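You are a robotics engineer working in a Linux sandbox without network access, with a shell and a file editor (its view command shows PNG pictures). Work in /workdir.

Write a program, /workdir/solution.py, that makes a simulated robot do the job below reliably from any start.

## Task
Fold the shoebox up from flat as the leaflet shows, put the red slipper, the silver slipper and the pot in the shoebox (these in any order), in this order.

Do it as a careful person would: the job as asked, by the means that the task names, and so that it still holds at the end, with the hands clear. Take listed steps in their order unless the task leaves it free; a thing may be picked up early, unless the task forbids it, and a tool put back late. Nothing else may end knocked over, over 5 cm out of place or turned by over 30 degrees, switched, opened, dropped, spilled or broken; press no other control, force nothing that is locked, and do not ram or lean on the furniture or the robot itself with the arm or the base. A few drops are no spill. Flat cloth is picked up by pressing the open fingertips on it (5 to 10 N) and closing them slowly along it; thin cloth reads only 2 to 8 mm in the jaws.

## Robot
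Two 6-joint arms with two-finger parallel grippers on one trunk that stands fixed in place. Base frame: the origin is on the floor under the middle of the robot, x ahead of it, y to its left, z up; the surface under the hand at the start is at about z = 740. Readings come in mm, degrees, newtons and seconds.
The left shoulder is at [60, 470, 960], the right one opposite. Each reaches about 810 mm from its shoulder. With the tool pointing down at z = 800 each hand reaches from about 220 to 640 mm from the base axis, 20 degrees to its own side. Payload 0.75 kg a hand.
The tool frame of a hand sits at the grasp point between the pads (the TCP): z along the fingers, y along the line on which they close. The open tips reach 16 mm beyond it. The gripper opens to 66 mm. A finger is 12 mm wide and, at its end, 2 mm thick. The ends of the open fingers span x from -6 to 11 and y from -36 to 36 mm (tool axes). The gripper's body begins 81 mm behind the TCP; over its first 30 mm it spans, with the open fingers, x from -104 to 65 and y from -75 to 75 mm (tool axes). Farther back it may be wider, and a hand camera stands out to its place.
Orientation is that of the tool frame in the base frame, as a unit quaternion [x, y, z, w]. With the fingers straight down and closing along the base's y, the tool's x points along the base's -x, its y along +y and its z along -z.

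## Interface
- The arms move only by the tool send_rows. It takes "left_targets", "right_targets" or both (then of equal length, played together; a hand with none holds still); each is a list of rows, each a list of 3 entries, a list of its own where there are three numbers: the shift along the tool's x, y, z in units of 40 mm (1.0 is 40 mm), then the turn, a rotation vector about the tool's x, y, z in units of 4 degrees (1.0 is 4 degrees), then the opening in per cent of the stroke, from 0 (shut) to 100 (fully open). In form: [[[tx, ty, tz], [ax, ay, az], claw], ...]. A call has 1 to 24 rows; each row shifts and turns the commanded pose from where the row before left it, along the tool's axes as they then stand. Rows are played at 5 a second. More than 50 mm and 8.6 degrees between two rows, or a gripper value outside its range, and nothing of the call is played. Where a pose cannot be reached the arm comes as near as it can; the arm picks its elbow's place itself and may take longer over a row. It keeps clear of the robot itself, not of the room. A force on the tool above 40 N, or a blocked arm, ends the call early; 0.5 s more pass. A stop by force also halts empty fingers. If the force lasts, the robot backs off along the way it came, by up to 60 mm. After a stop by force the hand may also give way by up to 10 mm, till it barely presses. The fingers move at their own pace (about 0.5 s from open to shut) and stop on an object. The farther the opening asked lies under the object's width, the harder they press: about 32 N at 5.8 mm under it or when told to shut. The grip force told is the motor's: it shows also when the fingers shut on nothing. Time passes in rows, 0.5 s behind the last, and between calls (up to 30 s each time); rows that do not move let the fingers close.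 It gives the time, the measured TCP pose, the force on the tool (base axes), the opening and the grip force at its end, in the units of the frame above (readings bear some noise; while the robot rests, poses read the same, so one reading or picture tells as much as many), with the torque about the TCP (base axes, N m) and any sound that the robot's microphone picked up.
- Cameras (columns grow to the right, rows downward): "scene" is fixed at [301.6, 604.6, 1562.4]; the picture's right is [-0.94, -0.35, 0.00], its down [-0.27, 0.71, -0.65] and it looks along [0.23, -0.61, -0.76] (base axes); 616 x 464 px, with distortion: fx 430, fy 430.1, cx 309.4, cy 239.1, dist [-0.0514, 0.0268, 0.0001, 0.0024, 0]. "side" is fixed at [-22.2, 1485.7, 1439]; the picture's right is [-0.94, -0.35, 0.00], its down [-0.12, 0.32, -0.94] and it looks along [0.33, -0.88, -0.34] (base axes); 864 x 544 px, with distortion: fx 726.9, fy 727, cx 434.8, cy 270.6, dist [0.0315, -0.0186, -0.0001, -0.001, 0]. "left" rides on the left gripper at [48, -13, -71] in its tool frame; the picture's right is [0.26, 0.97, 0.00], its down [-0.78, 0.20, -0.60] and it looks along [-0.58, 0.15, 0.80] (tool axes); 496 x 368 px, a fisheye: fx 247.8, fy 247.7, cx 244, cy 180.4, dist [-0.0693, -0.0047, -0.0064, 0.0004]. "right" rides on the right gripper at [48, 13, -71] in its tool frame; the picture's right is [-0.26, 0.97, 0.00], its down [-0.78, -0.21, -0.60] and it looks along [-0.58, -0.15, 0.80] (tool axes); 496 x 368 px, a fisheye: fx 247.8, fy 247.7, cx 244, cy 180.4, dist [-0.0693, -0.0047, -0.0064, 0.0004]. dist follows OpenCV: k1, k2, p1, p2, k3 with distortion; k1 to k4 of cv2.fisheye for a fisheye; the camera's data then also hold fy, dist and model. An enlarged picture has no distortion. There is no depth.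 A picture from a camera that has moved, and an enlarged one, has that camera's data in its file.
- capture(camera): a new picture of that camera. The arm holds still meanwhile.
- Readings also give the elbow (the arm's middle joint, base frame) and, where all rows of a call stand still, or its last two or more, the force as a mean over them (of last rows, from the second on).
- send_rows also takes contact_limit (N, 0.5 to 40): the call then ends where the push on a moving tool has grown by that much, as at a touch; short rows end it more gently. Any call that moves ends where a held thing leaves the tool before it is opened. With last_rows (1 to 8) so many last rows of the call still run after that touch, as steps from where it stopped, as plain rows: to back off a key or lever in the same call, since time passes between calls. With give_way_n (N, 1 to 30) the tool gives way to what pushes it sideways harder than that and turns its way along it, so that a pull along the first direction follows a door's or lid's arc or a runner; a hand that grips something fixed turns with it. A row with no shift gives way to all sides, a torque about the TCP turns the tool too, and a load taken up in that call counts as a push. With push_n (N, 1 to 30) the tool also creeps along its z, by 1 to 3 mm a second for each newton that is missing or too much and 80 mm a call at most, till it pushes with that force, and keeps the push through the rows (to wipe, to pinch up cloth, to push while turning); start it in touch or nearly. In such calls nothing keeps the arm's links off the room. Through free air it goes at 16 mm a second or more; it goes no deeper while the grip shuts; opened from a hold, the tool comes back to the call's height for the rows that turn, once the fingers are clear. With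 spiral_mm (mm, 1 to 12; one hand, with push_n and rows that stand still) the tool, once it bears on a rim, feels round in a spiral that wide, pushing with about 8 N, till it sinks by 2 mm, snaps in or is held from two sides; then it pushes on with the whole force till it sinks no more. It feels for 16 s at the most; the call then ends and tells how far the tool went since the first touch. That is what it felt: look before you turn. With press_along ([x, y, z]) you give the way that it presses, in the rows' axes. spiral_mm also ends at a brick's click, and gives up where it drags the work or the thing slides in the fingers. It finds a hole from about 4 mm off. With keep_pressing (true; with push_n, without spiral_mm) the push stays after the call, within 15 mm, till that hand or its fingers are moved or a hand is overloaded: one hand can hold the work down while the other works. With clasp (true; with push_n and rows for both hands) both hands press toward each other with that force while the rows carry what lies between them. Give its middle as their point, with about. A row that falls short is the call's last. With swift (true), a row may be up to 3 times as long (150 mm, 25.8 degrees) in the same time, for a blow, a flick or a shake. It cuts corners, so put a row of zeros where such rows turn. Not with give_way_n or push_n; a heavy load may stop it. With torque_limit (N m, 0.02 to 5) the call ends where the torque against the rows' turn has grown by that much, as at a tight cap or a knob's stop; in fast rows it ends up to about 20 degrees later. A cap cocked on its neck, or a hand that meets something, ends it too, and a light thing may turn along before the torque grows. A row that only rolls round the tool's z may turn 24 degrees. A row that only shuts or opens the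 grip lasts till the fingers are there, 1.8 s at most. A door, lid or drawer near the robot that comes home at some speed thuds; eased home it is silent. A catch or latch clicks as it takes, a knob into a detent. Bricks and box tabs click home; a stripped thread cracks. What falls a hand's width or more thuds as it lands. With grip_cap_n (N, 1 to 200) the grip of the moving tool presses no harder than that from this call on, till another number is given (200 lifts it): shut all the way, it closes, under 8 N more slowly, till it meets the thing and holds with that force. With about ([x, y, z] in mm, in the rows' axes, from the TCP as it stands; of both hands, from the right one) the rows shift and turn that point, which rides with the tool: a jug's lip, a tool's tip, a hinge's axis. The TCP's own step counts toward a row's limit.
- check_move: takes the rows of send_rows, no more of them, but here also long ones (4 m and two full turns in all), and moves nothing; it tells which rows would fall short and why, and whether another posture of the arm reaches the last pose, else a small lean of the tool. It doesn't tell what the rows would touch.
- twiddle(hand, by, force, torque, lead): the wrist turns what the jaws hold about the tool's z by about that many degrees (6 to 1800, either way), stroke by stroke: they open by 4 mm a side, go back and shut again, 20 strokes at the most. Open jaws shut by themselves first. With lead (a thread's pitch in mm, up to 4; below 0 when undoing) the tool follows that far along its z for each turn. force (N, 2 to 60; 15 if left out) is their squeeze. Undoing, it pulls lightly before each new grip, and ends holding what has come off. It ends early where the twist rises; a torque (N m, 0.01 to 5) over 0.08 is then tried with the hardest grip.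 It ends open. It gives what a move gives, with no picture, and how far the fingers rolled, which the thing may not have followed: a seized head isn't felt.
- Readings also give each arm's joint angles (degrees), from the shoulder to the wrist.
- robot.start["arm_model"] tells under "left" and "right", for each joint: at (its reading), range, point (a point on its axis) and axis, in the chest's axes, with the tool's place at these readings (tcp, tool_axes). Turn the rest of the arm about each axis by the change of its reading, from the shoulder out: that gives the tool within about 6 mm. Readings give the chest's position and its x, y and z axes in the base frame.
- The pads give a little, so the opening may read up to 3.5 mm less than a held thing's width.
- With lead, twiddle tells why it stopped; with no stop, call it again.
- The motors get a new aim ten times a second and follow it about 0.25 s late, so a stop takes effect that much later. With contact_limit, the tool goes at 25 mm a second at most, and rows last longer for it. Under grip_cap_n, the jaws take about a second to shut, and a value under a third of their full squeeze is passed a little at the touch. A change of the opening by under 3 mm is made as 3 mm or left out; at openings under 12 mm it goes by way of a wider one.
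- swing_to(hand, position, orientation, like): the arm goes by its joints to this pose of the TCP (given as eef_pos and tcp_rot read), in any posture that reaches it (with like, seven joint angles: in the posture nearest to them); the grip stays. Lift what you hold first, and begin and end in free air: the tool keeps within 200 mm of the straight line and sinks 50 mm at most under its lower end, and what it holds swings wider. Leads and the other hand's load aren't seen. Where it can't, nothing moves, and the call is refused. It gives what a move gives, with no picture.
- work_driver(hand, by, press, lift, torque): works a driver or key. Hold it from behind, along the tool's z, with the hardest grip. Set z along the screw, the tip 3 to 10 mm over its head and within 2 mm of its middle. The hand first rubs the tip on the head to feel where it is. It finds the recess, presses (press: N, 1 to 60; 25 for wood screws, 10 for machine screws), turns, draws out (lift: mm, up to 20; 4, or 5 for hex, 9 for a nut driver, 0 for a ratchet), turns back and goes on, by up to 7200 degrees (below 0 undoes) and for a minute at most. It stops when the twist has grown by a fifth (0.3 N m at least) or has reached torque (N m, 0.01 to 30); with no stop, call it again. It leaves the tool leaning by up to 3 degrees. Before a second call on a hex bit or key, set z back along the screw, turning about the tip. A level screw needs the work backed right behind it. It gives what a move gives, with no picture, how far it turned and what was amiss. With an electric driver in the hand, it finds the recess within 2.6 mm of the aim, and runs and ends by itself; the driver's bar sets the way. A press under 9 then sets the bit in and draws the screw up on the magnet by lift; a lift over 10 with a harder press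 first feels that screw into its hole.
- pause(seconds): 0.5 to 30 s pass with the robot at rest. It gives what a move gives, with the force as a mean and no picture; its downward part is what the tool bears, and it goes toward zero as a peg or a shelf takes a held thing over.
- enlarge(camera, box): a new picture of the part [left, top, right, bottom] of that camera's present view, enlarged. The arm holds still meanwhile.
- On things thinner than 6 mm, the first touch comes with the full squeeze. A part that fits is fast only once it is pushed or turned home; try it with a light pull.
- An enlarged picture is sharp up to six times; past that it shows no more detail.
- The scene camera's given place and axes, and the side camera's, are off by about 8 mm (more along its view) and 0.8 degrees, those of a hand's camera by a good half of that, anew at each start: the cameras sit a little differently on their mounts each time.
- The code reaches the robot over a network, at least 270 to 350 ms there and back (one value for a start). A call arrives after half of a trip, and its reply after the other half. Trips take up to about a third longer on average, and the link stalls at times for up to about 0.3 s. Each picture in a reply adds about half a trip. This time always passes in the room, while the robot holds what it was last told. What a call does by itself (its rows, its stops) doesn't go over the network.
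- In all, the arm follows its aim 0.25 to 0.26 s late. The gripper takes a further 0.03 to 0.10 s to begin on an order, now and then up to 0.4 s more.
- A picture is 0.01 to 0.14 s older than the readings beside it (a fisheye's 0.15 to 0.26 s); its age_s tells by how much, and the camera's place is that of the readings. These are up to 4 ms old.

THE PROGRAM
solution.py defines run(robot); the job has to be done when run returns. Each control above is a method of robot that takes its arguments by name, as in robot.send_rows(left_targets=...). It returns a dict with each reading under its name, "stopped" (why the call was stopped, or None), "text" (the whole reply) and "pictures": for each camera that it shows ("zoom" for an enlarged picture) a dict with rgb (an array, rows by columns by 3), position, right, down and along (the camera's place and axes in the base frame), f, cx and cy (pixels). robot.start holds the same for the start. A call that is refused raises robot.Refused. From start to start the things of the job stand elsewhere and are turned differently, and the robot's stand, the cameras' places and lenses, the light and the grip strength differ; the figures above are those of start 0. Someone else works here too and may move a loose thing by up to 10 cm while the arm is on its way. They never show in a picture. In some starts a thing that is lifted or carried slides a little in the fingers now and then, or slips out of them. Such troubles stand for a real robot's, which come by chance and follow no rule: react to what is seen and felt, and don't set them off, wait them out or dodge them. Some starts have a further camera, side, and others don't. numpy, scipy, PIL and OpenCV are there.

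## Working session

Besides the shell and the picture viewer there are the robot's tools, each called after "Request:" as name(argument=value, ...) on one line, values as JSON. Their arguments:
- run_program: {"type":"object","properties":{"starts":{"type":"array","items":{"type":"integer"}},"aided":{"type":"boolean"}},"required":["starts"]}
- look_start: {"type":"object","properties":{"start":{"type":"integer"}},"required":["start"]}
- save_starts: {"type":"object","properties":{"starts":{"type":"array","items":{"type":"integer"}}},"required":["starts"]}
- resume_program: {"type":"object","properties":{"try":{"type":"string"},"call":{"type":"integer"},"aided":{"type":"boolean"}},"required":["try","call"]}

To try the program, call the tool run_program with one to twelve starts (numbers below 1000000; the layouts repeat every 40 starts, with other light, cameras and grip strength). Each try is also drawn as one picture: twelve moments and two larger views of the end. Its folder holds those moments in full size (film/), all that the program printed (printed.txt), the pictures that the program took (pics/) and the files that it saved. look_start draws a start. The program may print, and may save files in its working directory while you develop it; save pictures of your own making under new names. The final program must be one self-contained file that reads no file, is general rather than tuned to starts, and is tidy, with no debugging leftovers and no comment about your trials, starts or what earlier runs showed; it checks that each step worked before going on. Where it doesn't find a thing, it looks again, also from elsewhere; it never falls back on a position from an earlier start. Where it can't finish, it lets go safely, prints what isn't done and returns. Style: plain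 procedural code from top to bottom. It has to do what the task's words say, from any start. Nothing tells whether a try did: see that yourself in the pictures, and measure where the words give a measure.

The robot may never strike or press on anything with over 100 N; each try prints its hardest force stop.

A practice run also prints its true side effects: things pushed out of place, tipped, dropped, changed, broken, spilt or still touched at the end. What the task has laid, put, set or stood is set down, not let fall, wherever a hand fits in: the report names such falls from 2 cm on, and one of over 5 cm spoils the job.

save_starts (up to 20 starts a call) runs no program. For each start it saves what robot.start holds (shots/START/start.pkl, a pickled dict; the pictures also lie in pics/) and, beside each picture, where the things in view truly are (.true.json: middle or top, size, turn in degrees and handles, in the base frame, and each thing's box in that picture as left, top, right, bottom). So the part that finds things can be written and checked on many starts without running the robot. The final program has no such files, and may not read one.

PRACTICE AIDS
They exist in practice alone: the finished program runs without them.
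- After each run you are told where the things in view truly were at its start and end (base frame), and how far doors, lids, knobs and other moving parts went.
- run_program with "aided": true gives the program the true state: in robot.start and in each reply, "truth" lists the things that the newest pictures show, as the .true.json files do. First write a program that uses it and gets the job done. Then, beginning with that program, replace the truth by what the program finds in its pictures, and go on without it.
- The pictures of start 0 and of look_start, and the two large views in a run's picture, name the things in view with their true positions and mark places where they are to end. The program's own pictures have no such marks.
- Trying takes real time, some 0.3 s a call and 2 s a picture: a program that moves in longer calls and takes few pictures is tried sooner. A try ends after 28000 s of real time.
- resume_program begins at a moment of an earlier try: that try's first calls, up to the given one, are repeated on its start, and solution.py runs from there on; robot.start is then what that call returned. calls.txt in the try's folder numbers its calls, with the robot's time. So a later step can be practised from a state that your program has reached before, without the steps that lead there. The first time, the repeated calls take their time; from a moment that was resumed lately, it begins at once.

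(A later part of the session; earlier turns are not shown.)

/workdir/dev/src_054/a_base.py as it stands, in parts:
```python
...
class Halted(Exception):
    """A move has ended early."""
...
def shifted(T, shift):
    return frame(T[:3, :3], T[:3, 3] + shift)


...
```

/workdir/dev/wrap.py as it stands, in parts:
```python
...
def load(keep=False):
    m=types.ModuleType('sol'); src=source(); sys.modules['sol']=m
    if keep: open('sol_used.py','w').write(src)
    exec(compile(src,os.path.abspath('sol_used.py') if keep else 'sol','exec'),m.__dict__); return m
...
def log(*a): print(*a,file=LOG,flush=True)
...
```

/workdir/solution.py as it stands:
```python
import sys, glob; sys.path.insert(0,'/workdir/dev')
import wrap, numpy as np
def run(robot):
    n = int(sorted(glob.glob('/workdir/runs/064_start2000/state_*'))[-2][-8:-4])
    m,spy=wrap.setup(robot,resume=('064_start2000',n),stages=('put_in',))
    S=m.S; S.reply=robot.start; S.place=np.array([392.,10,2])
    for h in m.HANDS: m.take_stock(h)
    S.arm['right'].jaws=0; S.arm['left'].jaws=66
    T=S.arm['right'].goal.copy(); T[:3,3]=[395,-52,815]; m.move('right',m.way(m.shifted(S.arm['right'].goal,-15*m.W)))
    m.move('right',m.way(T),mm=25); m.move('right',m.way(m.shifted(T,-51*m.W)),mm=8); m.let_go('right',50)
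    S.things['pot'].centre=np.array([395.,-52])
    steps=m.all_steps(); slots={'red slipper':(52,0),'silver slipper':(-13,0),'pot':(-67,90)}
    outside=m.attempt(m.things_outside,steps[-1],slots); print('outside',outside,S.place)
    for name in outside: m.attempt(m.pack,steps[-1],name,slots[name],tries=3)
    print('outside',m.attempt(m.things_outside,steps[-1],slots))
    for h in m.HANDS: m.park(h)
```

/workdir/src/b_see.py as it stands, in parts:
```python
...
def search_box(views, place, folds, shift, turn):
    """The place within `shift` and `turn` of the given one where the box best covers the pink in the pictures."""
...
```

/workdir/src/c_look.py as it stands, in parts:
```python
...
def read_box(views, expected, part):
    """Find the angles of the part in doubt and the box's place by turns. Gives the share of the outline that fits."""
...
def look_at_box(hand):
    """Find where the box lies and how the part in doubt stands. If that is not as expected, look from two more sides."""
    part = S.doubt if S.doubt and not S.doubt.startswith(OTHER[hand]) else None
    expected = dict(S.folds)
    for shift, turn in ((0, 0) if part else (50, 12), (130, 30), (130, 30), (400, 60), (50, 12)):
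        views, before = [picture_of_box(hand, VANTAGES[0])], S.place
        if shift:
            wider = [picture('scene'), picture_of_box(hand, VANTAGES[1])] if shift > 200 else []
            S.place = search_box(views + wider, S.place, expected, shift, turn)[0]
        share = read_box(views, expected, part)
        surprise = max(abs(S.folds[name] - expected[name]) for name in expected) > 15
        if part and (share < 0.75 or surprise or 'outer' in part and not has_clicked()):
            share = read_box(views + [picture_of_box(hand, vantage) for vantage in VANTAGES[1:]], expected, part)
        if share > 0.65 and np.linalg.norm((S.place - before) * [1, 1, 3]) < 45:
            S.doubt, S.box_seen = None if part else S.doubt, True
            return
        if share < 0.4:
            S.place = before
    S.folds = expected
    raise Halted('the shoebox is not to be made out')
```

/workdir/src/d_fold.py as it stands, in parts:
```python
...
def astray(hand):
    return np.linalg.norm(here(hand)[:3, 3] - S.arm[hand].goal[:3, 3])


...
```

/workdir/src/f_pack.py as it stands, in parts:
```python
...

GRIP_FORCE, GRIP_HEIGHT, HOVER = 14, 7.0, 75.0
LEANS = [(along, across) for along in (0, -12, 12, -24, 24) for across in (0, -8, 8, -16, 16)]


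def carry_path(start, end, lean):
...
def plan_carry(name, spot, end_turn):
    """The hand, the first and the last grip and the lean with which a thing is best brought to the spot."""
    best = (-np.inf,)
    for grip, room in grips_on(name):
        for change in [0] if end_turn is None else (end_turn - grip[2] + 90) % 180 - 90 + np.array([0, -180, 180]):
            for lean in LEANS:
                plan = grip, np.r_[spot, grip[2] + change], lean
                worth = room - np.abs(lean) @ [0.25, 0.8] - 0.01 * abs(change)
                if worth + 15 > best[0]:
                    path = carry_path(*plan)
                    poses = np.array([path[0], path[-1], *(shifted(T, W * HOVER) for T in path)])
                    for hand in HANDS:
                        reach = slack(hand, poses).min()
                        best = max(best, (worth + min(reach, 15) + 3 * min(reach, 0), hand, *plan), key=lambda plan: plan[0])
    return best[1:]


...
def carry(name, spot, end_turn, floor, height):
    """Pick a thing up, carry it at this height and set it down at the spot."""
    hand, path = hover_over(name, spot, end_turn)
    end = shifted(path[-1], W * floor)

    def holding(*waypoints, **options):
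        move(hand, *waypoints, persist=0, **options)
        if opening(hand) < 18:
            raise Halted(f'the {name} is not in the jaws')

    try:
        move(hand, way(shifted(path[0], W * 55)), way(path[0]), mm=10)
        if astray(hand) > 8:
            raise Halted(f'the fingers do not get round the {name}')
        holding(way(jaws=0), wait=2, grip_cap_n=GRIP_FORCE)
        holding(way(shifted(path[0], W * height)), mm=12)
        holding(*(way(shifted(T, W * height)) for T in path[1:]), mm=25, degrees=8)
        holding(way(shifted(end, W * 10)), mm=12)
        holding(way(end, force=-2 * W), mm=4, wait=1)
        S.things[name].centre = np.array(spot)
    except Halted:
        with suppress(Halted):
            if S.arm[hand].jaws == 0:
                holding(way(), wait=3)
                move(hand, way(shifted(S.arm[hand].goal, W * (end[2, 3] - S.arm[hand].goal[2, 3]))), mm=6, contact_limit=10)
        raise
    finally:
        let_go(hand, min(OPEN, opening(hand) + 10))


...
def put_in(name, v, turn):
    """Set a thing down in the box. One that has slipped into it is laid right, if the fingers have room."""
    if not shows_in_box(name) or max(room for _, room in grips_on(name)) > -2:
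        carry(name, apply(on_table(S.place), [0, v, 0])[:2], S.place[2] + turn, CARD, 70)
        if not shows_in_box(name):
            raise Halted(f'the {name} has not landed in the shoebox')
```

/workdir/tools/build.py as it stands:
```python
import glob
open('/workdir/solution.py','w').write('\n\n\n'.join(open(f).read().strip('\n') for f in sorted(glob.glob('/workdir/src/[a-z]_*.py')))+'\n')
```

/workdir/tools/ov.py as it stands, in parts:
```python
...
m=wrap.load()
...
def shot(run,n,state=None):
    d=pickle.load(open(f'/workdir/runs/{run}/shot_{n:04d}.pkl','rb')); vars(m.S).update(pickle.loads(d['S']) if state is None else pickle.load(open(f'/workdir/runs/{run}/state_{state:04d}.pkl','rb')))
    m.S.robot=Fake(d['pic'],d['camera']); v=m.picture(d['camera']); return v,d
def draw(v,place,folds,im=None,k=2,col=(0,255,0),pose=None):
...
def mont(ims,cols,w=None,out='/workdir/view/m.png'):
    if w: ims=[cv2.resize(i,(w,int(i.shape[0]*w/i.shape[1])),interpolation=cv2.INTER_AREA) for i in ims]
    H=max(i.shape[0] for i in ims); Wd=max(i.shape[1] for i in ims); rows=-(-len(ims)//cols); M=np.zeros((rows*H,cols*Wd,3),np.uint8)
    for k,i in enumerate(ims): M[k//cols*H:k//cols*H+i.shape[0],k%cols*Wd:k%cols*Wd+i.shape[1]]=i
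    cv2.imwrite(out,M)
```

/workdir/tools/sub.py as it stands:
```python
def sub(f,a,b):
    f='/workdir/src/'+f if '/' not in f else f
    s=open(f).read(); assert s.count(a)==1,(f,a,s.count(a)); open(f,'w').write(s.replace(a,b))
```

View /workdir/runs/066_start2000/film.png

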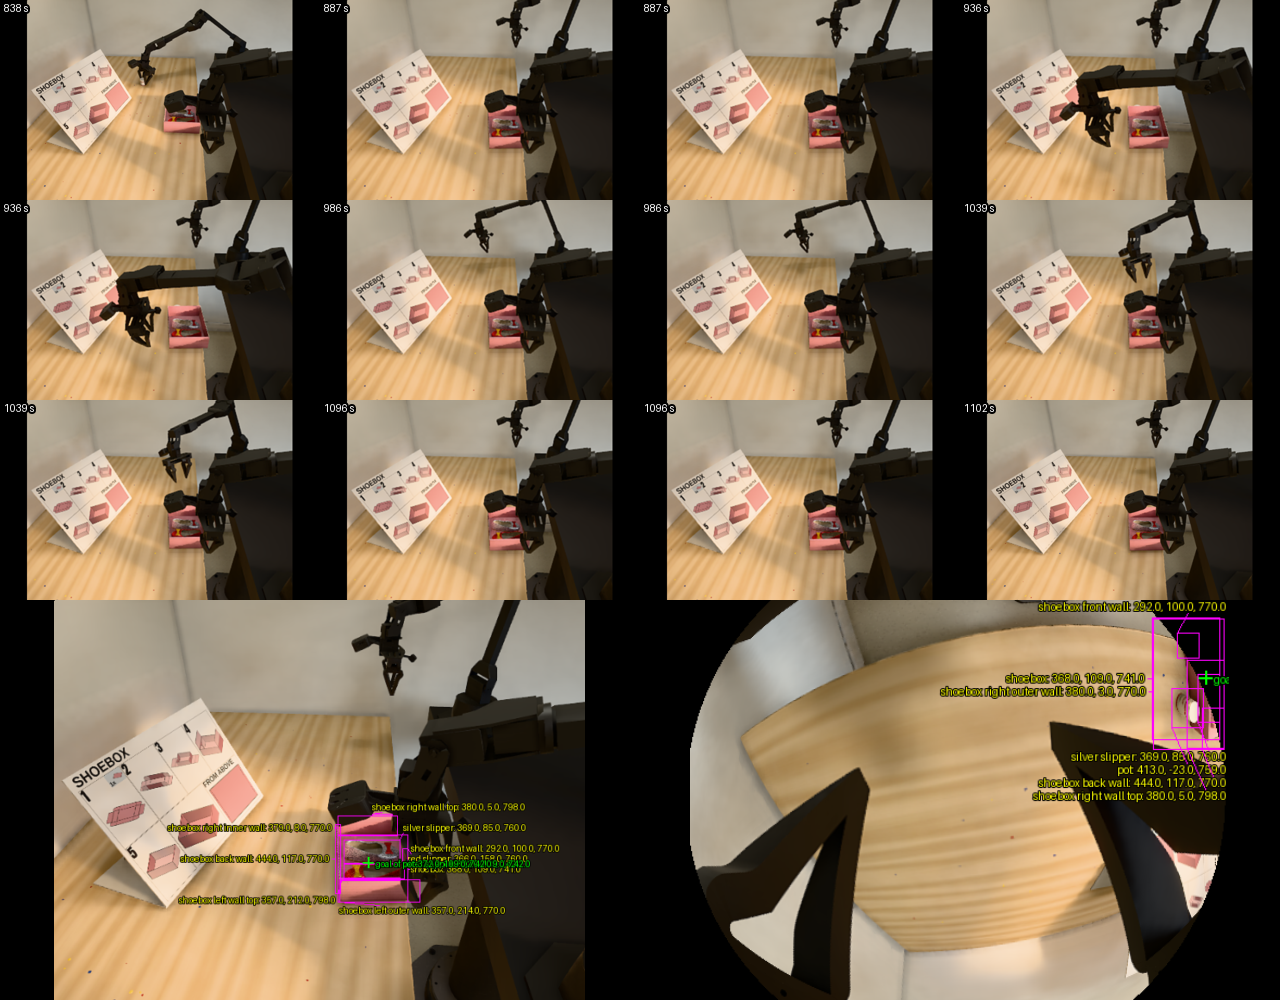

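```bash
cd /workdir; cat tools/ov.py; ls runs | tr '\n' ' ' | fold -w 220 | tail -12
```

```text
import sys; sys.path.insert(0,'/workdir/dev')
import wrap,pickle,numpy as np,cv2,types
m=wrap.load()
class Fake:
    Refused=Exception
    def __init__(s,pic,cam): s.pic=pic; s.cam=cam
    def capture(s,camera): return {'pictures':{camera:s.pic}}
def shot(run,n,state=None):
    d=pickle.load(open(f'/workdir/runs/{run}/shot_{n:04d}.pkl','rb')); vars(m.S).update(pickle.loads(d['S']) if state is None else pickle.load(open(f'/workdir/runs/{run}/state_{state:04d}.pkl','rb')))
    m.S.robot=Fake(d['pic'],d['camera']); v=m.picture(d['camera']); return v,d
def draw(v,place,folds,im=None,k=2,col=(0,255,0),pose=None):
    if im is None: im=cv2.resize(v.lens['rgb'][...,::-1].copy(),None,fx=k,fy=k,interpolation=cv2.INTER_CUBIC)
    pose=v.pose if pose is None else pose
    for name,T in m.faces(pose[:3,3],place,folds).items():
        o=m.PANELS[name].outline
        for a,b in zip(o,np.roll(o,-1,0)):
            p=m.pixels(v,m.apply(T,np.linspace(a,b,14)),pose); p=p[p[:,0]>-900]
            if len(p)>1: cv2.polylines(im,[np.round(((p+.5)*k-.5)*16).astype(np.int32)],False,col,1,cv2.LINE_AA,4)
    return im
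def dot(im,v,P,k=2,col=(0,0,255),r=3):
    for p in m.pixels(v,np.atleast_2d(np.array(P,float))): cv2.circle(im,tuple(np.round((p+.5)*k-.5).astype(int)),r,col,1,cv2.LINE_AA)
def mont(ims,cols,w=None,out='/workdir/view/m.png'):
    if w: ims=[cv2.resize(i,(w,int(i.shape[0]*w/i.shape[1])),interpolation=cv2.INTER_AREA) for i in ims]
    H=max(i.shape[0] for i in ims); Wd=max(i.shape[1] for i in ims); rows=-(-len(ims)//cols); M=np.zeros((rows*H,cols*Wd,3),np.uint8)
    for k,i in enumerate(ims): M[k//cols*H:k//cols*H+i.shape[0],k%cols*Wd:k%cols*Wd+i.shape[1]]=i
    cv2.imwrite(out,M)
003_start5 004_start39 005_start39 006_start19 006_start39 007_start39 008_start39 009_start39 010_start39 011_start39 012_start39 013_start39 014_start39 015_start39 016_start39 017_start39 018_start39 019_start19 019_s
tart39 020_start39 021_start39 022_start39 023_start39 024_start39 025_start39 026_start39 027_start39 028_start39 029_start39 030_start39 031_start39 032_start39 033_start0 033_start10 033_start12 033_start13 033_start1
7 033_start2 033_start24 033_start29 033_start33 033_start37 033_start39 033_start8 034_start2 034_start39 035_start2 035_start39 036_start13 036_start2 036_start24 036_start39 036_start8 037_start10 037_start12 037_star
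t2 037_start33 038_start13 038_start2 038_start24 038_start39 039_start39 040_start39 041_start39 042_start39 043_start13 043_start2 043_start24 043_start8 044_start2 044_start41 044_start43 044_start44 044_start46 044_s
tart57 045_start57 046_start46 047_start46 047_start47 047_start49 047_start51 047_start54 047_start55 047_start56 047_start57 047_start58 047_start60 048_start56 048_start61 048_start62 048_start63 048_start65 048_start
66 048_start67 048_start68 048_start70 048_start71 049_start65 050_start65 051_start72 051_start73 051_start74 051_start75 051_start76 051_start77 051_start78 051_start79 051_start80 051_start85 052_start73 052_start74 0
52_start75 052_start80 053_start74 054_start88 054_start90 054_start92 054_start93 059_start33 059_start88 060_start1076 060_start33 060_start88 061_start1015 061_start1024 061_start1064 061_start1076 061_start19 061_sta
rt33 061_start36 061_start88 062_start2000 062_start2001 062_start2002 062_start2003 062_start2004 062_start2005 062_start2006 062_start2007 062_start2008 062_start2009 063_start2000 064_start2000 065_start2000 066_start
2000 
```

```bash
cd /workdir; cat > /tmp/t6.py <<'E'
import sys; sys.path.insert(0,'/workdir/tools')
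from ov import *
ims=[]
v,d=shot('066_start2000',371); S=m.S; v.lit=v.lit&(S.arm[v.camera].clear_view>0); p0=S.place.copy(); F=dict(S.folds)
for sh,tu in ((50,12),(130,30)):
    S.place,S.folds=p0.copy(),dict(F)
    S.place,sc=m.search_box([v],S.place,F,sh,tu); print(sh,S.place,sc)
    share=m.read_box([v],F,None); print(S.place,share,d['place'])
    ims.append(draw(v,S.place,S.folds))
mont(ims,2)
E
python /tmp/t6.py
```

```text
50 [376.  12.   5.] 0.21473344221675325
[380.2  15.    5.9] 0.6575342465753424 [370.  98.   6.]
130 [368. 112.   8.] 0.4629632084676735
[369.8 112.6   6.4] 0.6058394160583942 [370.  98.   6.]
```

View /workdir/view/m.png

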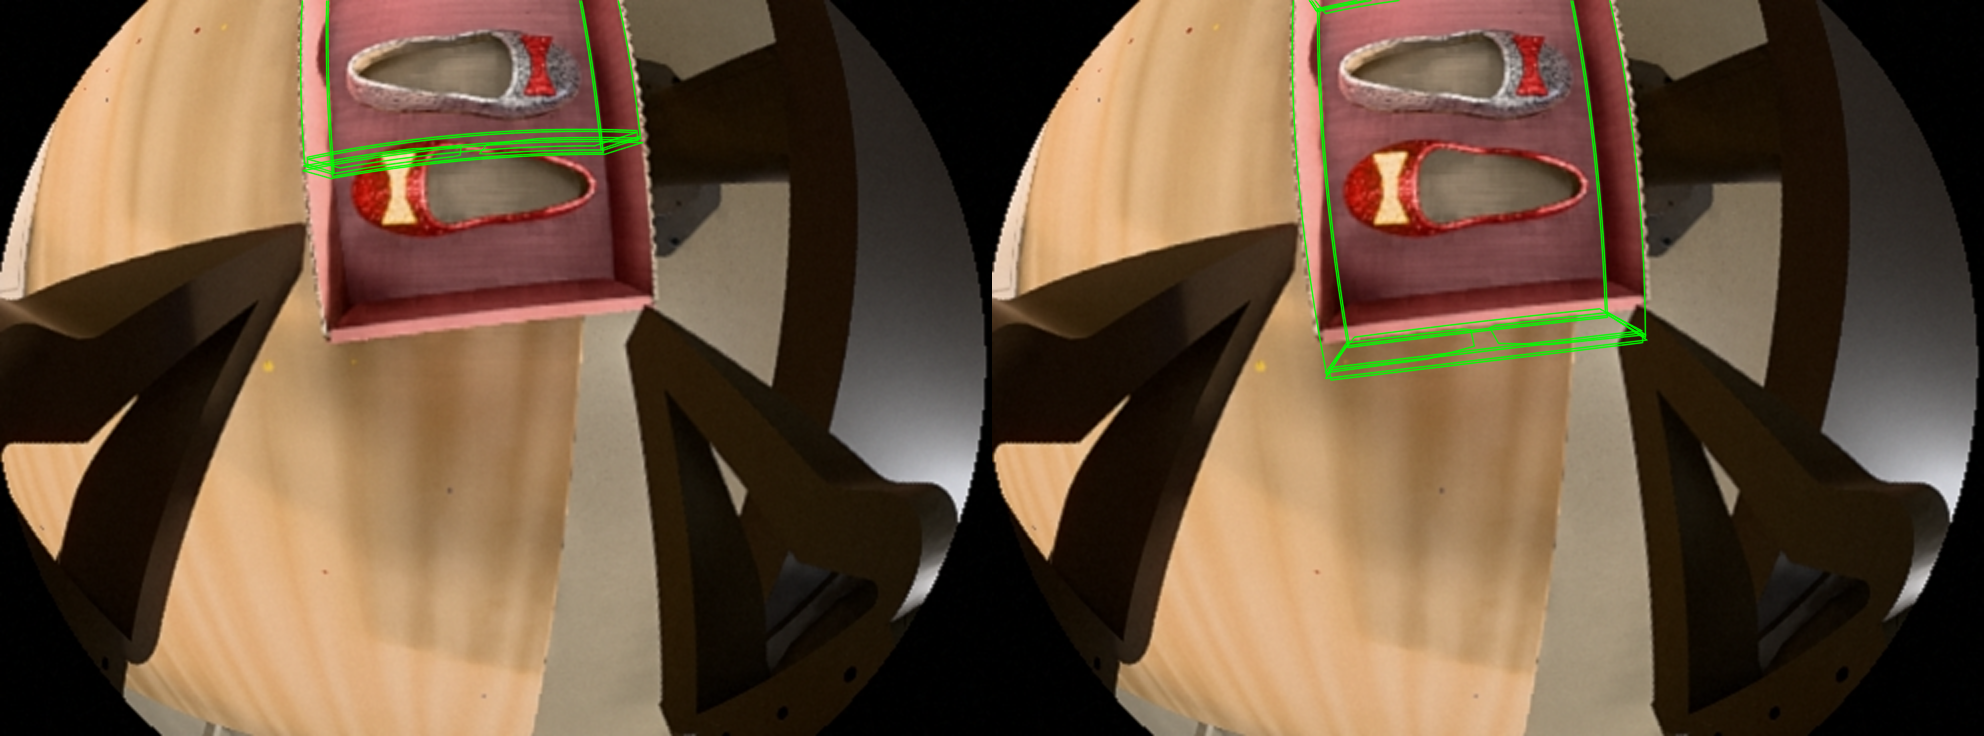

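```bash
cd /workdir; cat > /tmp/t7.py <<'E'
import sys,glob,re; sys.path.insert(0,'/workdir/tools')
from ov import *
import time
k=int(sys.argv[1]); n=0; bad=0; T=[0,0]
runs=sorted(r.split('/')[-1] for r in glob.glob('/workdir/runs/0[456]*_start*') if r.split('/')[-1][:3] in ('048','051','052','054','060','061','064'))
for run in runs[k::2]:
    try: L=open(f'/workdir/runs/{run}/log.txt').read()
    except: continue
    for num in re.findall(r'#(\d+) \d+s picture_of_box:\d+ capt',L):
        d=pickle.load(open(f'/workdir/runs/{run}/shot_{int(num):04d}.pkl','rb')); st=pickle.loads(d['S'])
        if st['doubt'] and not st['doubt'].startswith(m.OTHER[d['camera']]): continue
        v,d=shot(run,int(num)); S=m.S; v.lit=v.lit&(S.arm[v.camera].clear_view>0); p0=S.place.copy(); F=dict(S.folds)
        t=time.process_time(); a,sa=m.search_box([v],p0,F,50,12); T[0]+=time.process_time()-t
        t=time.process_time(); b,sb=m.search_box([v],p0,F,130,30); T[1]+=time.process_time()-t
        n+=1
        if abs(a-b).max()>0.1: bad+=1; print(run,num,'prior',p0,'narrow',a,round(sa,2),'wide',b,round(sb,2),'true',d['place'],flush=True)
print(n,bad,np.array(T)/n*1000)
E
(OMP_NUM_THREADS=1 python /tmp/t7.py 0 > /tmp/o0.txt 2>&1 &) ; OMP_NUM_THREADS=1 python /tmp/t7.py 1 > /tmp/o1.txt 2>&1; sleep 20; cat /tmp/o0.txt /tmp/o1.txt
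```

```text
207 0 [ 71.1 139.4]
210 0 [ 68.  133.8]
```

```bash
cd /workdir; python - <<'E'
import sys; sys.path.insert(0,'tools')
from sub import sub
sub('c_look.py','''    for shift, turn in ((0, 0) if part else (50, 12), (130, 30), (130, 30), (400, 60), (50, 12)):''','''    for shift, turn in ((0, 0) if part else (130, 30), (130, 30), (130, 30), (400, 60), (130, 30)):''')
sub('f_pack.py','''GRIP_FORCE, GRIP_HEIGHT, HOVER = 14, 7.0, 75.0
''','''GRIP_FORCE, GRIP_HEIGHT, HOVER = 14, 7.0, 75.0
# Carried this high, a thing clears the box's rim even if it slides down to the fingertips.
OVER_RIM = 95.0
''')
sub('f_pack.py','''*(shifted(T, W * HOVER) for T in path)])''','''*(shifted(T, W * OVER_RIM) for T in path)])''')
sub('f_pack.py','''S.place[2] + turn, CARD, 70)''','''S.place[2] + turn, CARD, OVER_RIM)''')
sub('f_pack.py','''        S.things[name].centre = np.array(spot)
''','''        S.things[name].centre = np.array(spot)
        if astray(hand) > 18:
            raise Halted(f'the {name} does not come down in its place')
''')
E
sed -n '/^def carry(/,/^def work_area/p' src/f_pack.py
```

```text
def carry(name, spot, end_turn, floor, height):
    """Pick a thing up, carry it at this height and set it down at the spot."""
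    hand, path = hover_over(name, spot, end_turn)
    end = shifted(path[-1], W * floor)

    def holding(*waypoints, **options):
        move(hand, *waypoints, persist=0, **options)
        if opening(hand) < 18:
            raise Halted(f'the {name} is not in the jaws')

    try:
        move(hand, way(shifted(path[0], W * 55)), way(path[0]), mm=10)
        if astray(hand) > 8:
            raise Halted(f'the fingers do not get round the {name}')
        holding(way(jaws=0), wait=2, grip_cap_n=GRIP_FORCE)
        holding(way(shifted(path[0], W * height)), mm=12)
        holding(*(way(shifted(T, W * height)) for T in path[1:]), mm=25, degrees=8)
        holding(way(shifted(end, W * 10)), mm=12)
        holding(way(end, force=-2 * W), mm=4, wait=1)
        S.things[name].centre = np.array(spot)
        if astray(hand) > 18:
            raise Halted(f'the {name} does not come down in its place')
    except Halted:
        with suppress(Halted):
            if S.arm[hand].jaws == 0:
                holding(way(), wait=3)
                move(hand, way(shifted(S.arm[hand].goal, W * (end[2, 3] - S.arm[hand].goal[2, 3]))), mm=6, contact_limit=10)
        raise
    finally:
        let_go(hand, min(OPEN, opening(hand) + 10))


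def work_area(steps):
```

Request:
resume_program(try="062_start2000", call=384, aided=true)

```text
start 2000: the program ran to its end; ended at 946 s after 54 calls; force stops 0; side effects: none; picture: runs/067_start2000/film.png
truly, at the start (base frame, mm): shoebox middle [466.0, -10.0, 741.0], turned -101.0 degrees; red slipper middle [489.0, 322.0, 758.0], turned 126.0 degrees; shoebox inside top [470.0, -10.0, 742.0], turned -101.0 degrees; silver slipper middle [478.0, -307.0, 758.0], turned -26.0 degrees; pot middle [631.0, -295.0, 759.0], turned -79.0 degrees; shoebox left front ear middle [392.0, 146.0, 741.0], turned to 0.0 degrees (shut 90.0, open 0.0); shoebox front wall middle [363.0, 11.0, 741.0], turned to 0.0 degrees (shut 90.0, open 0.0); shoebox left outer wall middle [492.0, 122.0, 741.0], turned to 0.0 degrees (shut 90.0, open 0.0); shoebox left wall top middle [498.0, 153.0, 741.0], turned to 0.0 degrees (shut 90.0, open 0.0); shoebox left inner wall middle [504.0, 182.0, 741.0], turned to 0.0 degrees (shut 90.0, open 0.0); shoebox right front ear middle [338.0, -125.0, 741.0], turned to 0.0 degrees (shut 90.0, open 0.0); shoebox right inner wall middle [428.0, -202.0, 741.0], turned to 0.0 degrees (shut 90.0, open 0.0); shoebox right wall top middle [434.0, -172.0, 741.0], turned to 0.0 degrees (shut 90.0, open 0.0); shoebox right outer wall middle [440.0, -141.0, 741.0], turned to 0.0 degrees (shut 90.0, open 0.0); shoebox left back ear middle [594.0, 105.0, 741.0], turned to 0.0 degrees (shut 90.0, open 0.0); shoebox back wall middle [569.0, -30.0, 741.0], turned to 0.0 degrees (shut 90.0, open 0.0)
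truly, at the end (base frame, mm): shoebox middle [370.0, 96.0, 741.0], turned -87.0 degrees; red slipper middle [369.0, 140.0, 760.0], turned 91.0 degrees; shoebox inside top [374.0, 96.0, 742.0], turned -87.0 degrees; silver slipper middle [371.0, 75.0, 760.0], turned -88.0 degrees; pot middle [376.0, 30.0, 761.0], turned -82.0 degrees; shoebox left wall top middle [364.0, 199.0, 798.0], turned to 88.7 degrees (shut 90.0, open 0.0); shoebox left outer wall middle [364.0, 202.0, 770.0], turned to 89.5 degrees (shut 90.0, open 0.0); shoebox left inner wall middle [364.0, 196.0, 770.0], turned to 90.5 degrees (shut 90.0, open 0.0); shoebox front wall middle [293.0, 92.0, 770.0], turned to 89.4 degrees (shut 90.0, open 0.0); shoebox back wall middle [446.0, 100.0, 770.0], turned to 89.4 degrees (shut 90.0, open 0.0); shoebox right wall top middle [375.0, -8.0, 798.0], turned to 88.7 degrees (shut 90.0, open 0.0); shoebox right outer wall middle [375.0, -10.0, 770.0], turned to 89.5 degrees (shut 90.0, open 0.0); shoebox right inner wall middle [375.0, -5.0, 770.0], turned to 90.5 degrees (shut 90.0, open 0.0)
truly, parts that move: shoebox left front ear turns from 90 (shut) to 0 (open) degrees: 0 at the start, 0 to 89.6 on the way, 89.6 at the end; shoebox front wall turns from 90 (shut) to 0 (open) degrees: 0 at the start, 0 to 89.4 on the way, 89.4 at the end; shoebox left outer wall turns from 90 (shut) to 0 (open) degrees: 0 at the start, 0 to 89.5 on the way, 89.5 at the end; shoebox left wall top turns from 90 (shut) to 0 (open) degrees: 0 at the start, 0 to 88.7 on the way, 88.7 at the end; shoebox left inner wall turns from 90 (shut) to 0 (open) degrees: 0 at the start, 0 to 90.5 on the way, 90.5 at the end; shoebox right front ear turns from 90 (shut) to 0 (open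) degrees: 0 at the start, 0 to 89.6 on the way, 89.6 at the end; shoebox right inner wall turns from 90 (shut) to 0 (open) degrees: 0 at the start, 0 to 90.6 on the way, 90.5 at the end; shoebox right wall top turns from 90 (shut) to 0 (open) degrees: 0 at the start, 0 to 88.7 on the way, 88.7 at the end
outside ['pot'] [374.1  95.9   4.2]
outside []
```

```bash
cd /workdir; python tools/build.py; python tools/lint.py solution.py; cp solution.py dev/sol_068.py; wc -l solution.py
```

```text
unused top: ['run']
{'reply': [2, 3], 'heard': [3, 1], 'place': [6, 33], 'inside_table': [1, 5], 'off_leaflet': [1, 7], 'folds': [5, 25], 'caution': [2, 1], 'arm': [1, 47], 'robot': [1, 5], 'things': [1, 10], 'box_seen': [4, 2], 'doubt': [3, 4]}
lines 1653 max 128 >130: 0 >120: 32
1652 solution.py
```

Request:
run_program(starts=[2010,2011,2012,2013,2014,2015,2016,2017,2018,2019])

```text
start 2010: the program ran to its end; ended at 785 s after 350 calls; force stops 0; side effects: none; picture: runs/068_start2010/film.png
truly, at the start (base frame, mm): shoebox middle [407.0, -117.0, 741.0], turned -82.0 degrees; red slipper middle [358.0, 235.0, 758.0], turned -75.0 degrees; shoebox inside top [411.0, -116.0, 742.0], turned -82.0 degrees; silver slipper middle [382.0, -381.0, 758.0], turned -74.0 degrees; pot middle [510.0, -390.0, 759.0], turned -90.0 degrees; shoebox left wall top middle [386.0, 47.0, 741.0], turned to 0.0 degrees (shut 90.0, open 0.0); shoebox left inner wall middle [381.0, 77.0, 741.0], turned to 0.0 degrees (shut 90.0, open 0.0); shoebox left outer wall middle [390.0, 16.0, 741.0], turned to 0.0 degrees (shut 90.0, open 0.0); shoebox left front ear middle [287.0, 6.0, 741.0], turned to 0.0 degrees (shut 90.0, open 0.0); shoebox left back ear middle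 [491.0, 33.0, 741.0], turned to 0.0 degrees (shut 90.0, open 0.0); shoebox right front ear middle [324.0, -267.0, 741.0], turned to 0.0 degrees (shut 90.0, open 0.0); shoebox front wall middle [304.0, -131.0, 741.0], turned to 0.0 degrees (shut 90.0, open 0.0); shoebox right inner wall middle [433.0, -311.0, 741.0], turned to 0.0 degrees (shut 90.0, open 0.0); shoebox right wall top middle [429.0, -281.0, 741.0], turned to 0.0 degrees (shut 90.0, open 0.0); shoebox right outer wall middle [425.0, -250.0, 741.0], turned to 0.0 degrees (shut 90.0, open 0.0); shoebox back wall middle [511.0, -103.0, 741.0], turned to 0.0 degrees (shut 90.0, open 0.0)
truly, at the end (base frame, mm): shoebox middle [367.0, 1.0, 741.0], turned -82.0 degrees; red slipper middle [357.0, 53.0, 760.0], turned -86.0 degrees; shoebox inside top [371.0, 1.0, 742.0], turned -82.0 degrees; silver slipper middle [369.0, -16.0, 760.0], turned -82.0 degrees; pot middle [376.0, -71.0, 761.0], turned -91.0 degrees; shoebox left wall top middle [353.0, 104.0, 798.0], turned to 89.2 degrees (shut 90.0, open 0.0); shoebox right wall top middle [381.0, -102.0, 798.0], turned to 88.2 degrees (shut 90.0, open 0.0); shoebox left outer wall middle [353.0, 106.0, 770.0], turned to 89.5 degrees (shut 90.0, open 0.0); shoebox right front ear middle [340.0, -108.0, 768.0], turned to 89.6 degrees (shut 90.0, open 0.0); shoebox left back ear middle [395.0, 109.0, 768.0], turned to 89.6 degrees (shut 90.0, open 0.0); shoebox left inner wall middle [354.0, 101.0, 770.0], turned to 90.0 degrees (shut 90.0, open 0.0); shoebox right outer wall middle [381.0, -104.0, 770.0], turned to 89.5 degrees (shut 90.0, open 0.0); shoebox left front ear middle [312.0, 98.0, 768.0], turned to 89.6 degrees (shut 90.0, open 0.0); shoebox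 right inner wall middle [381.0, -99.0, 770.0], turned to 91.1 degrees (shut 90.0, open 0.0); shoebox right back ear middle [423.0, -96.0, 768.0], turned to 89.6 degrees (shut 90.0, open 0.0); shoebox front wall middle [292.0, -10.0, 770.0], turned to 89.4 degrees (shut 90.0, open 0.0)
truly, parts that move: shoebox left wall top turns from 90 (shut) to 0 (open) degrees: 0 at the start, 0 to 104.2 on the way, 89.2 at the end; shoebox left inner wall turns from 90 (shut) to 0 (open) degrees: 0 at the start, 0 to 103.9 on the way, 90 at the end; shoebox left outer wall turns from 90 (shut) to 0 (open) degrees: 0 at the start, -0.1 to 90.4 on the way, 89.5 at the end; shoebox left front ear turns from 90 (shut) to 0 (open) degrees: 0 at the start, -73.2 to 159.9 on the way, 89.6 at the end; shoebox left back ear turns from 90 (shut) to 0 (open) degrees: 0 at the start, -74.2 to 159.9 on the way, 89.6 at the end; shoebox right front ear turns from 90 (shut) to 0 (open) degrees: 0 at the start, -73.2 to 159.6 on the way, 89.6 at the end; shoebox front wall turns from 90 (shut) to 0 (open) degrees: 0 at the start, 0 to 162.4 on the way, 89.4 at the end; shoebox right inner wall turns from 90 (shut) to 0 (open) degrees: 0 at the start, 0 to 105.5 on the way, 91.1 at the end

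start 2011: the program ran to its end; ended at 811 s after 377 calls; force stops 1, the hardest at 40 N; side effects: none; picture: runs/068_start2011/film.png
truly, at the start (base frame, mm): shoebox middle [437.0, 50.0, 741.0], turned -109.0 degrees; red slipper middle [344.0, 379.0, 758.0], turned 8.0 degrees; shoebox inside top [441.0, 48.0, 742.0], turned -109.0 degrees; silver slipper middle [391.0, -279.0, 758.0], turned 146.0 degrees; pot middle [564.0, -240.0, 759.0], turned -81.0 degrees; shoebox right inner wall middle [374.0, -136.0, 741.0], turned to 0.0 degrees (shut 90.0, open 0.0); shoebox right wall top middle [384.0, -107.0, 741.0], turned to 0.0 degrees (shut 90.0, open 0.0); shoebox right outer wall middle [394.0, -78.0, 741.0], turned to 0.0 degrees (shut 90.0, open 0.0); shoebox right back ear middle [490.0, -114.0, 741.0], turned to 0.0 degrees (shut 90.0, open 0.0); shoebox right front ear middle [295.0, -47.0, 741.0], turned to 0.0 degrees (shut 90.0, open 0.0); shoebox back wall middle [536.0, 16.0, 741.0], turned to 0.0 degrees (shut 90.0, open 0.0); shoebox front wall middle [338.0, 83.0, 741.0], turned to 0.0 degrees (shut 90.0, open 0.0); shoebox left front ear middle [384.0, 213.0, 741.0], turned to 0.0 degrees (shut 90.0, open 0.0); shoebox left outer wall middle [481.0, 177.0, 741.0], turned to 0.0 degrees (shut 90.0, open 0.0); shoebox left wall top middle [491.0, 206.0, 741.0], turned to 0.0 degrees (shut 90.0, open 0.0); shoebox left inner wall middle [500.0, 235.0, 741.0], turned to 0.0 degrees (shut 90.0, open 0.0)
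truly, at the end (base frame, mm): shoebox middle [363.0, 2.0, 741.0], turned -84.0 degrees; red slipper middle [356.0, 54.0, 760.0], turned 97.0 degrees; shoebox inside top [367.0, 2.0, 742.0], turned -84.0 degrees; silver slipper middle [364.0, -11.0, 760.0], turned 98.0 degrees; pot middle [367.0, -62.0, 761.0], turned -85.0 degrees; shoebox right wall top middle [374.0, -102.0, 798.0], turned to 88.1 degrees (shut 90.0, open 0.0); shoebox left wall top middle [352.0, 105.0, 798.0], turned to 88.3 degrees (shut 90.0, open 0.0); shoebox right front ear middle [333.0, -106.0, 768.0], turned to 89.6 degrees (shut 90.0, open 0.0); shoebox right outer wall middle [375.0, -104.0, 770.0], turned to 89.5 degrees (shut 90.0, open 0.0); shoebox left outer wall middle [351.0, 107.0, 770.0], turned to 89.5 degrees (shut 90.0, open 0.0); shoebox right inner wall middle [374.0, -99.0, 770.0], turned to 91.2 degrees (shut 90.0, open 0.0); shoebox left inner wall middle [352.0, 102.0, 770.0], turned to 91.0 degrees (shut 90.0, open 0.0); shoebox left back ear middle [393.0, 109.0, 768.0], turned to 89.6 degrees (shut 90.0, open 0.0); shoebox left front ear middle [310.0, 100.0, 768.0], turned to 89.6 degrees (shut 90.0, open 0.0); shoebox right back ear middle [416.0, -97.0, 768.0], turned to 89.6 degrees (shut 90.0, open 0.0); shoebox front wall middle [287.0, -7.0, 770.0], turned to 89.4 degrees (shut 90.0, open 0.0)
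truly, parts that move: shoebox right inner wall turns from 90 (shut) to 0 (open) degrees: 0 at the start, 0 to 106.6 on the way, 91.2 at the end; shoebox right wall top turns from 90 (shut) to 0 (open) degrees: 0 at the start, 0 to 103.9 on the way, 88.1 at the end; shoebox right outer wall turns from 90 (shut) to 0 (open) degrees: 0 at the start, -0.1 to 90.4 on the way, 89.5 at the end; shoebox right back ear turns from 90 (shut) to 0 (open) degrees: 0 at the start, -74.4 to 159 on the way, 89.6 at the end; shoebox right front ear turns from 90 (shut) to 0 (open) degrees: 0 at the start, -72.3 to 160.2 on the way, 89.6 at the end; shoebox back wall turns from 90 (shut) to 0 (open) degrees: 0 at the start, 0 to 163.2 on the way, 90 at the end; shoebox front wall turns from 90 (shut) to 0 (open) degrees: 0 at the start, 0 to 162 on the way, 89.4 at the end; shoebox left front ear turns from 90 (shut) to 0 (open) degrees: 0 at the start, -72.3 to 159.4 on the way, 89.6 at the end

start 2012: the program ran to its end; ended at 784 s after 353 calls; force stops 0; side effects: none; picture: runs/068_start2012/film.png
truly, at the start (base frame, mm): shoebox middle [380.0, -85.0, 741.0], turned -60.0 degrees; red slipper middle [428.0, 271.0, 758.0], turned -75.0 degrees; shoebox inside top [383.0, -83.0, 742.0], turned -60.0 degrees; silver slipper middle [335.0, -339.0, 758.0], turned -92.0 degrees; pot middle [506.0, -345.0, 759.0], turned -84.0 degrees; shoebox left outer wall middle [313.0, 32.0, 741.0], turned to 0.0 degrees (shut 90.0, open 0.0); shoebox left wall top middle [297.0, 58.0, 741.0], turned to 0.0 degrees (shut 90.0, open 0.0); shoebox left back ear middle [400.0, 86.0, 741.0], turned to 0.0 degrees (shut 90.0, open 0.0); shoebox left inner wall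 middle [282.0, 85.0, 741.0], turned to 0.0 degrees (shut 90.0, open 0.0); shoebox back wall middle [470.0, -33.0, 741.0], turned to 0.0 degrees (shut 90.0, open 0.0); shoebox left front ear middle [222.0, -17.0, 741.0], turned to 0.0 degrees (shut 90.0, open 0.0); shoebox right front ear middle [359.0, -256.0, 741.0], turned to 0.0 degrees (shut 90.0, open 0.0); shoebox front wall middle [289.0, -137.0, 741.0], turned to 0.0 degrees (shut 90.0, open 0.0); shoebox right inner wall middle [477.0, -255.0, 741.0], turned to 0.0 degrees (shut 90.0, open 0.0); shoebox right wall top middle [462.0, -228.0, 741.0], turned to 0.0 degrees (shut 90.0, open 0.0); shoebox right outer wall middle [446.0, -202.0, 741.0], turned to 0.0 degrees (shut 90.0, open 0.0)
truly, at the end (base frame, mm): shoebox middle [361.0, -5.0, 741.0], turned -82.0 degrees; red slipper middle [350.0, 47.0, 760.0], turned -83.0 degrees; shoebox inside top [365.0, -4.0, 742.0], turned -82.0 degrees; silver slipper middle [358.0, -20.0, 760.0], turned -82.0 degrees; pot middle [369.0, -74.0, 761.0], turned -86.0 degrees; shoebox right wall top middle [374.0, -107.0, 798.0], turned to 88.0 degrees (shut 90.0, open 0.0); shoebox left wall top middle [347.0, 98.0, 798.0], turned to 88.2 degrees (shut 90.0, open 0.0); shoebox right front ear middle [333.0, -113.0, 768.0], turned to 89.6 degrees (shut 90.0, open 0.0); shoebox right outer wall middle [375.0, -110.0, 770.0], turned to 89.5 degrees (shut 90.0, open 0.0); shoebox left outer wall middle [347.0, 101.0, 770.0], turned to 89.5 degrees (shut 90.0, open 0.0); shoebox left back ear middle [389.0, 104.0, 768.0], turned to 89.6 degrees (shut 90.0, open 0.0); shoebox right inner wall middle [374.0, -105.0, 770.0], turned to 91.2 degrees (shut 90.0, open 0.0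); shoebox left inner wall middle [348.0, 95.0, 770.0], turned to 91.0 degrees (shut 90.0, open 0.0); shoebox right back ear middle [416.0, -102.0, 768.0], turned to 89.6 degrees (shut 90.0, open 0.0); shoebox front wall middle [285.0, -14.0, 770.0], turned to 89.5 degrees (shut 90.0, open 0.0); shoebox back wall middle [436.0, 5.0, 770.0], turned to 89.6 degrees (shut 90.0, open 0.0)
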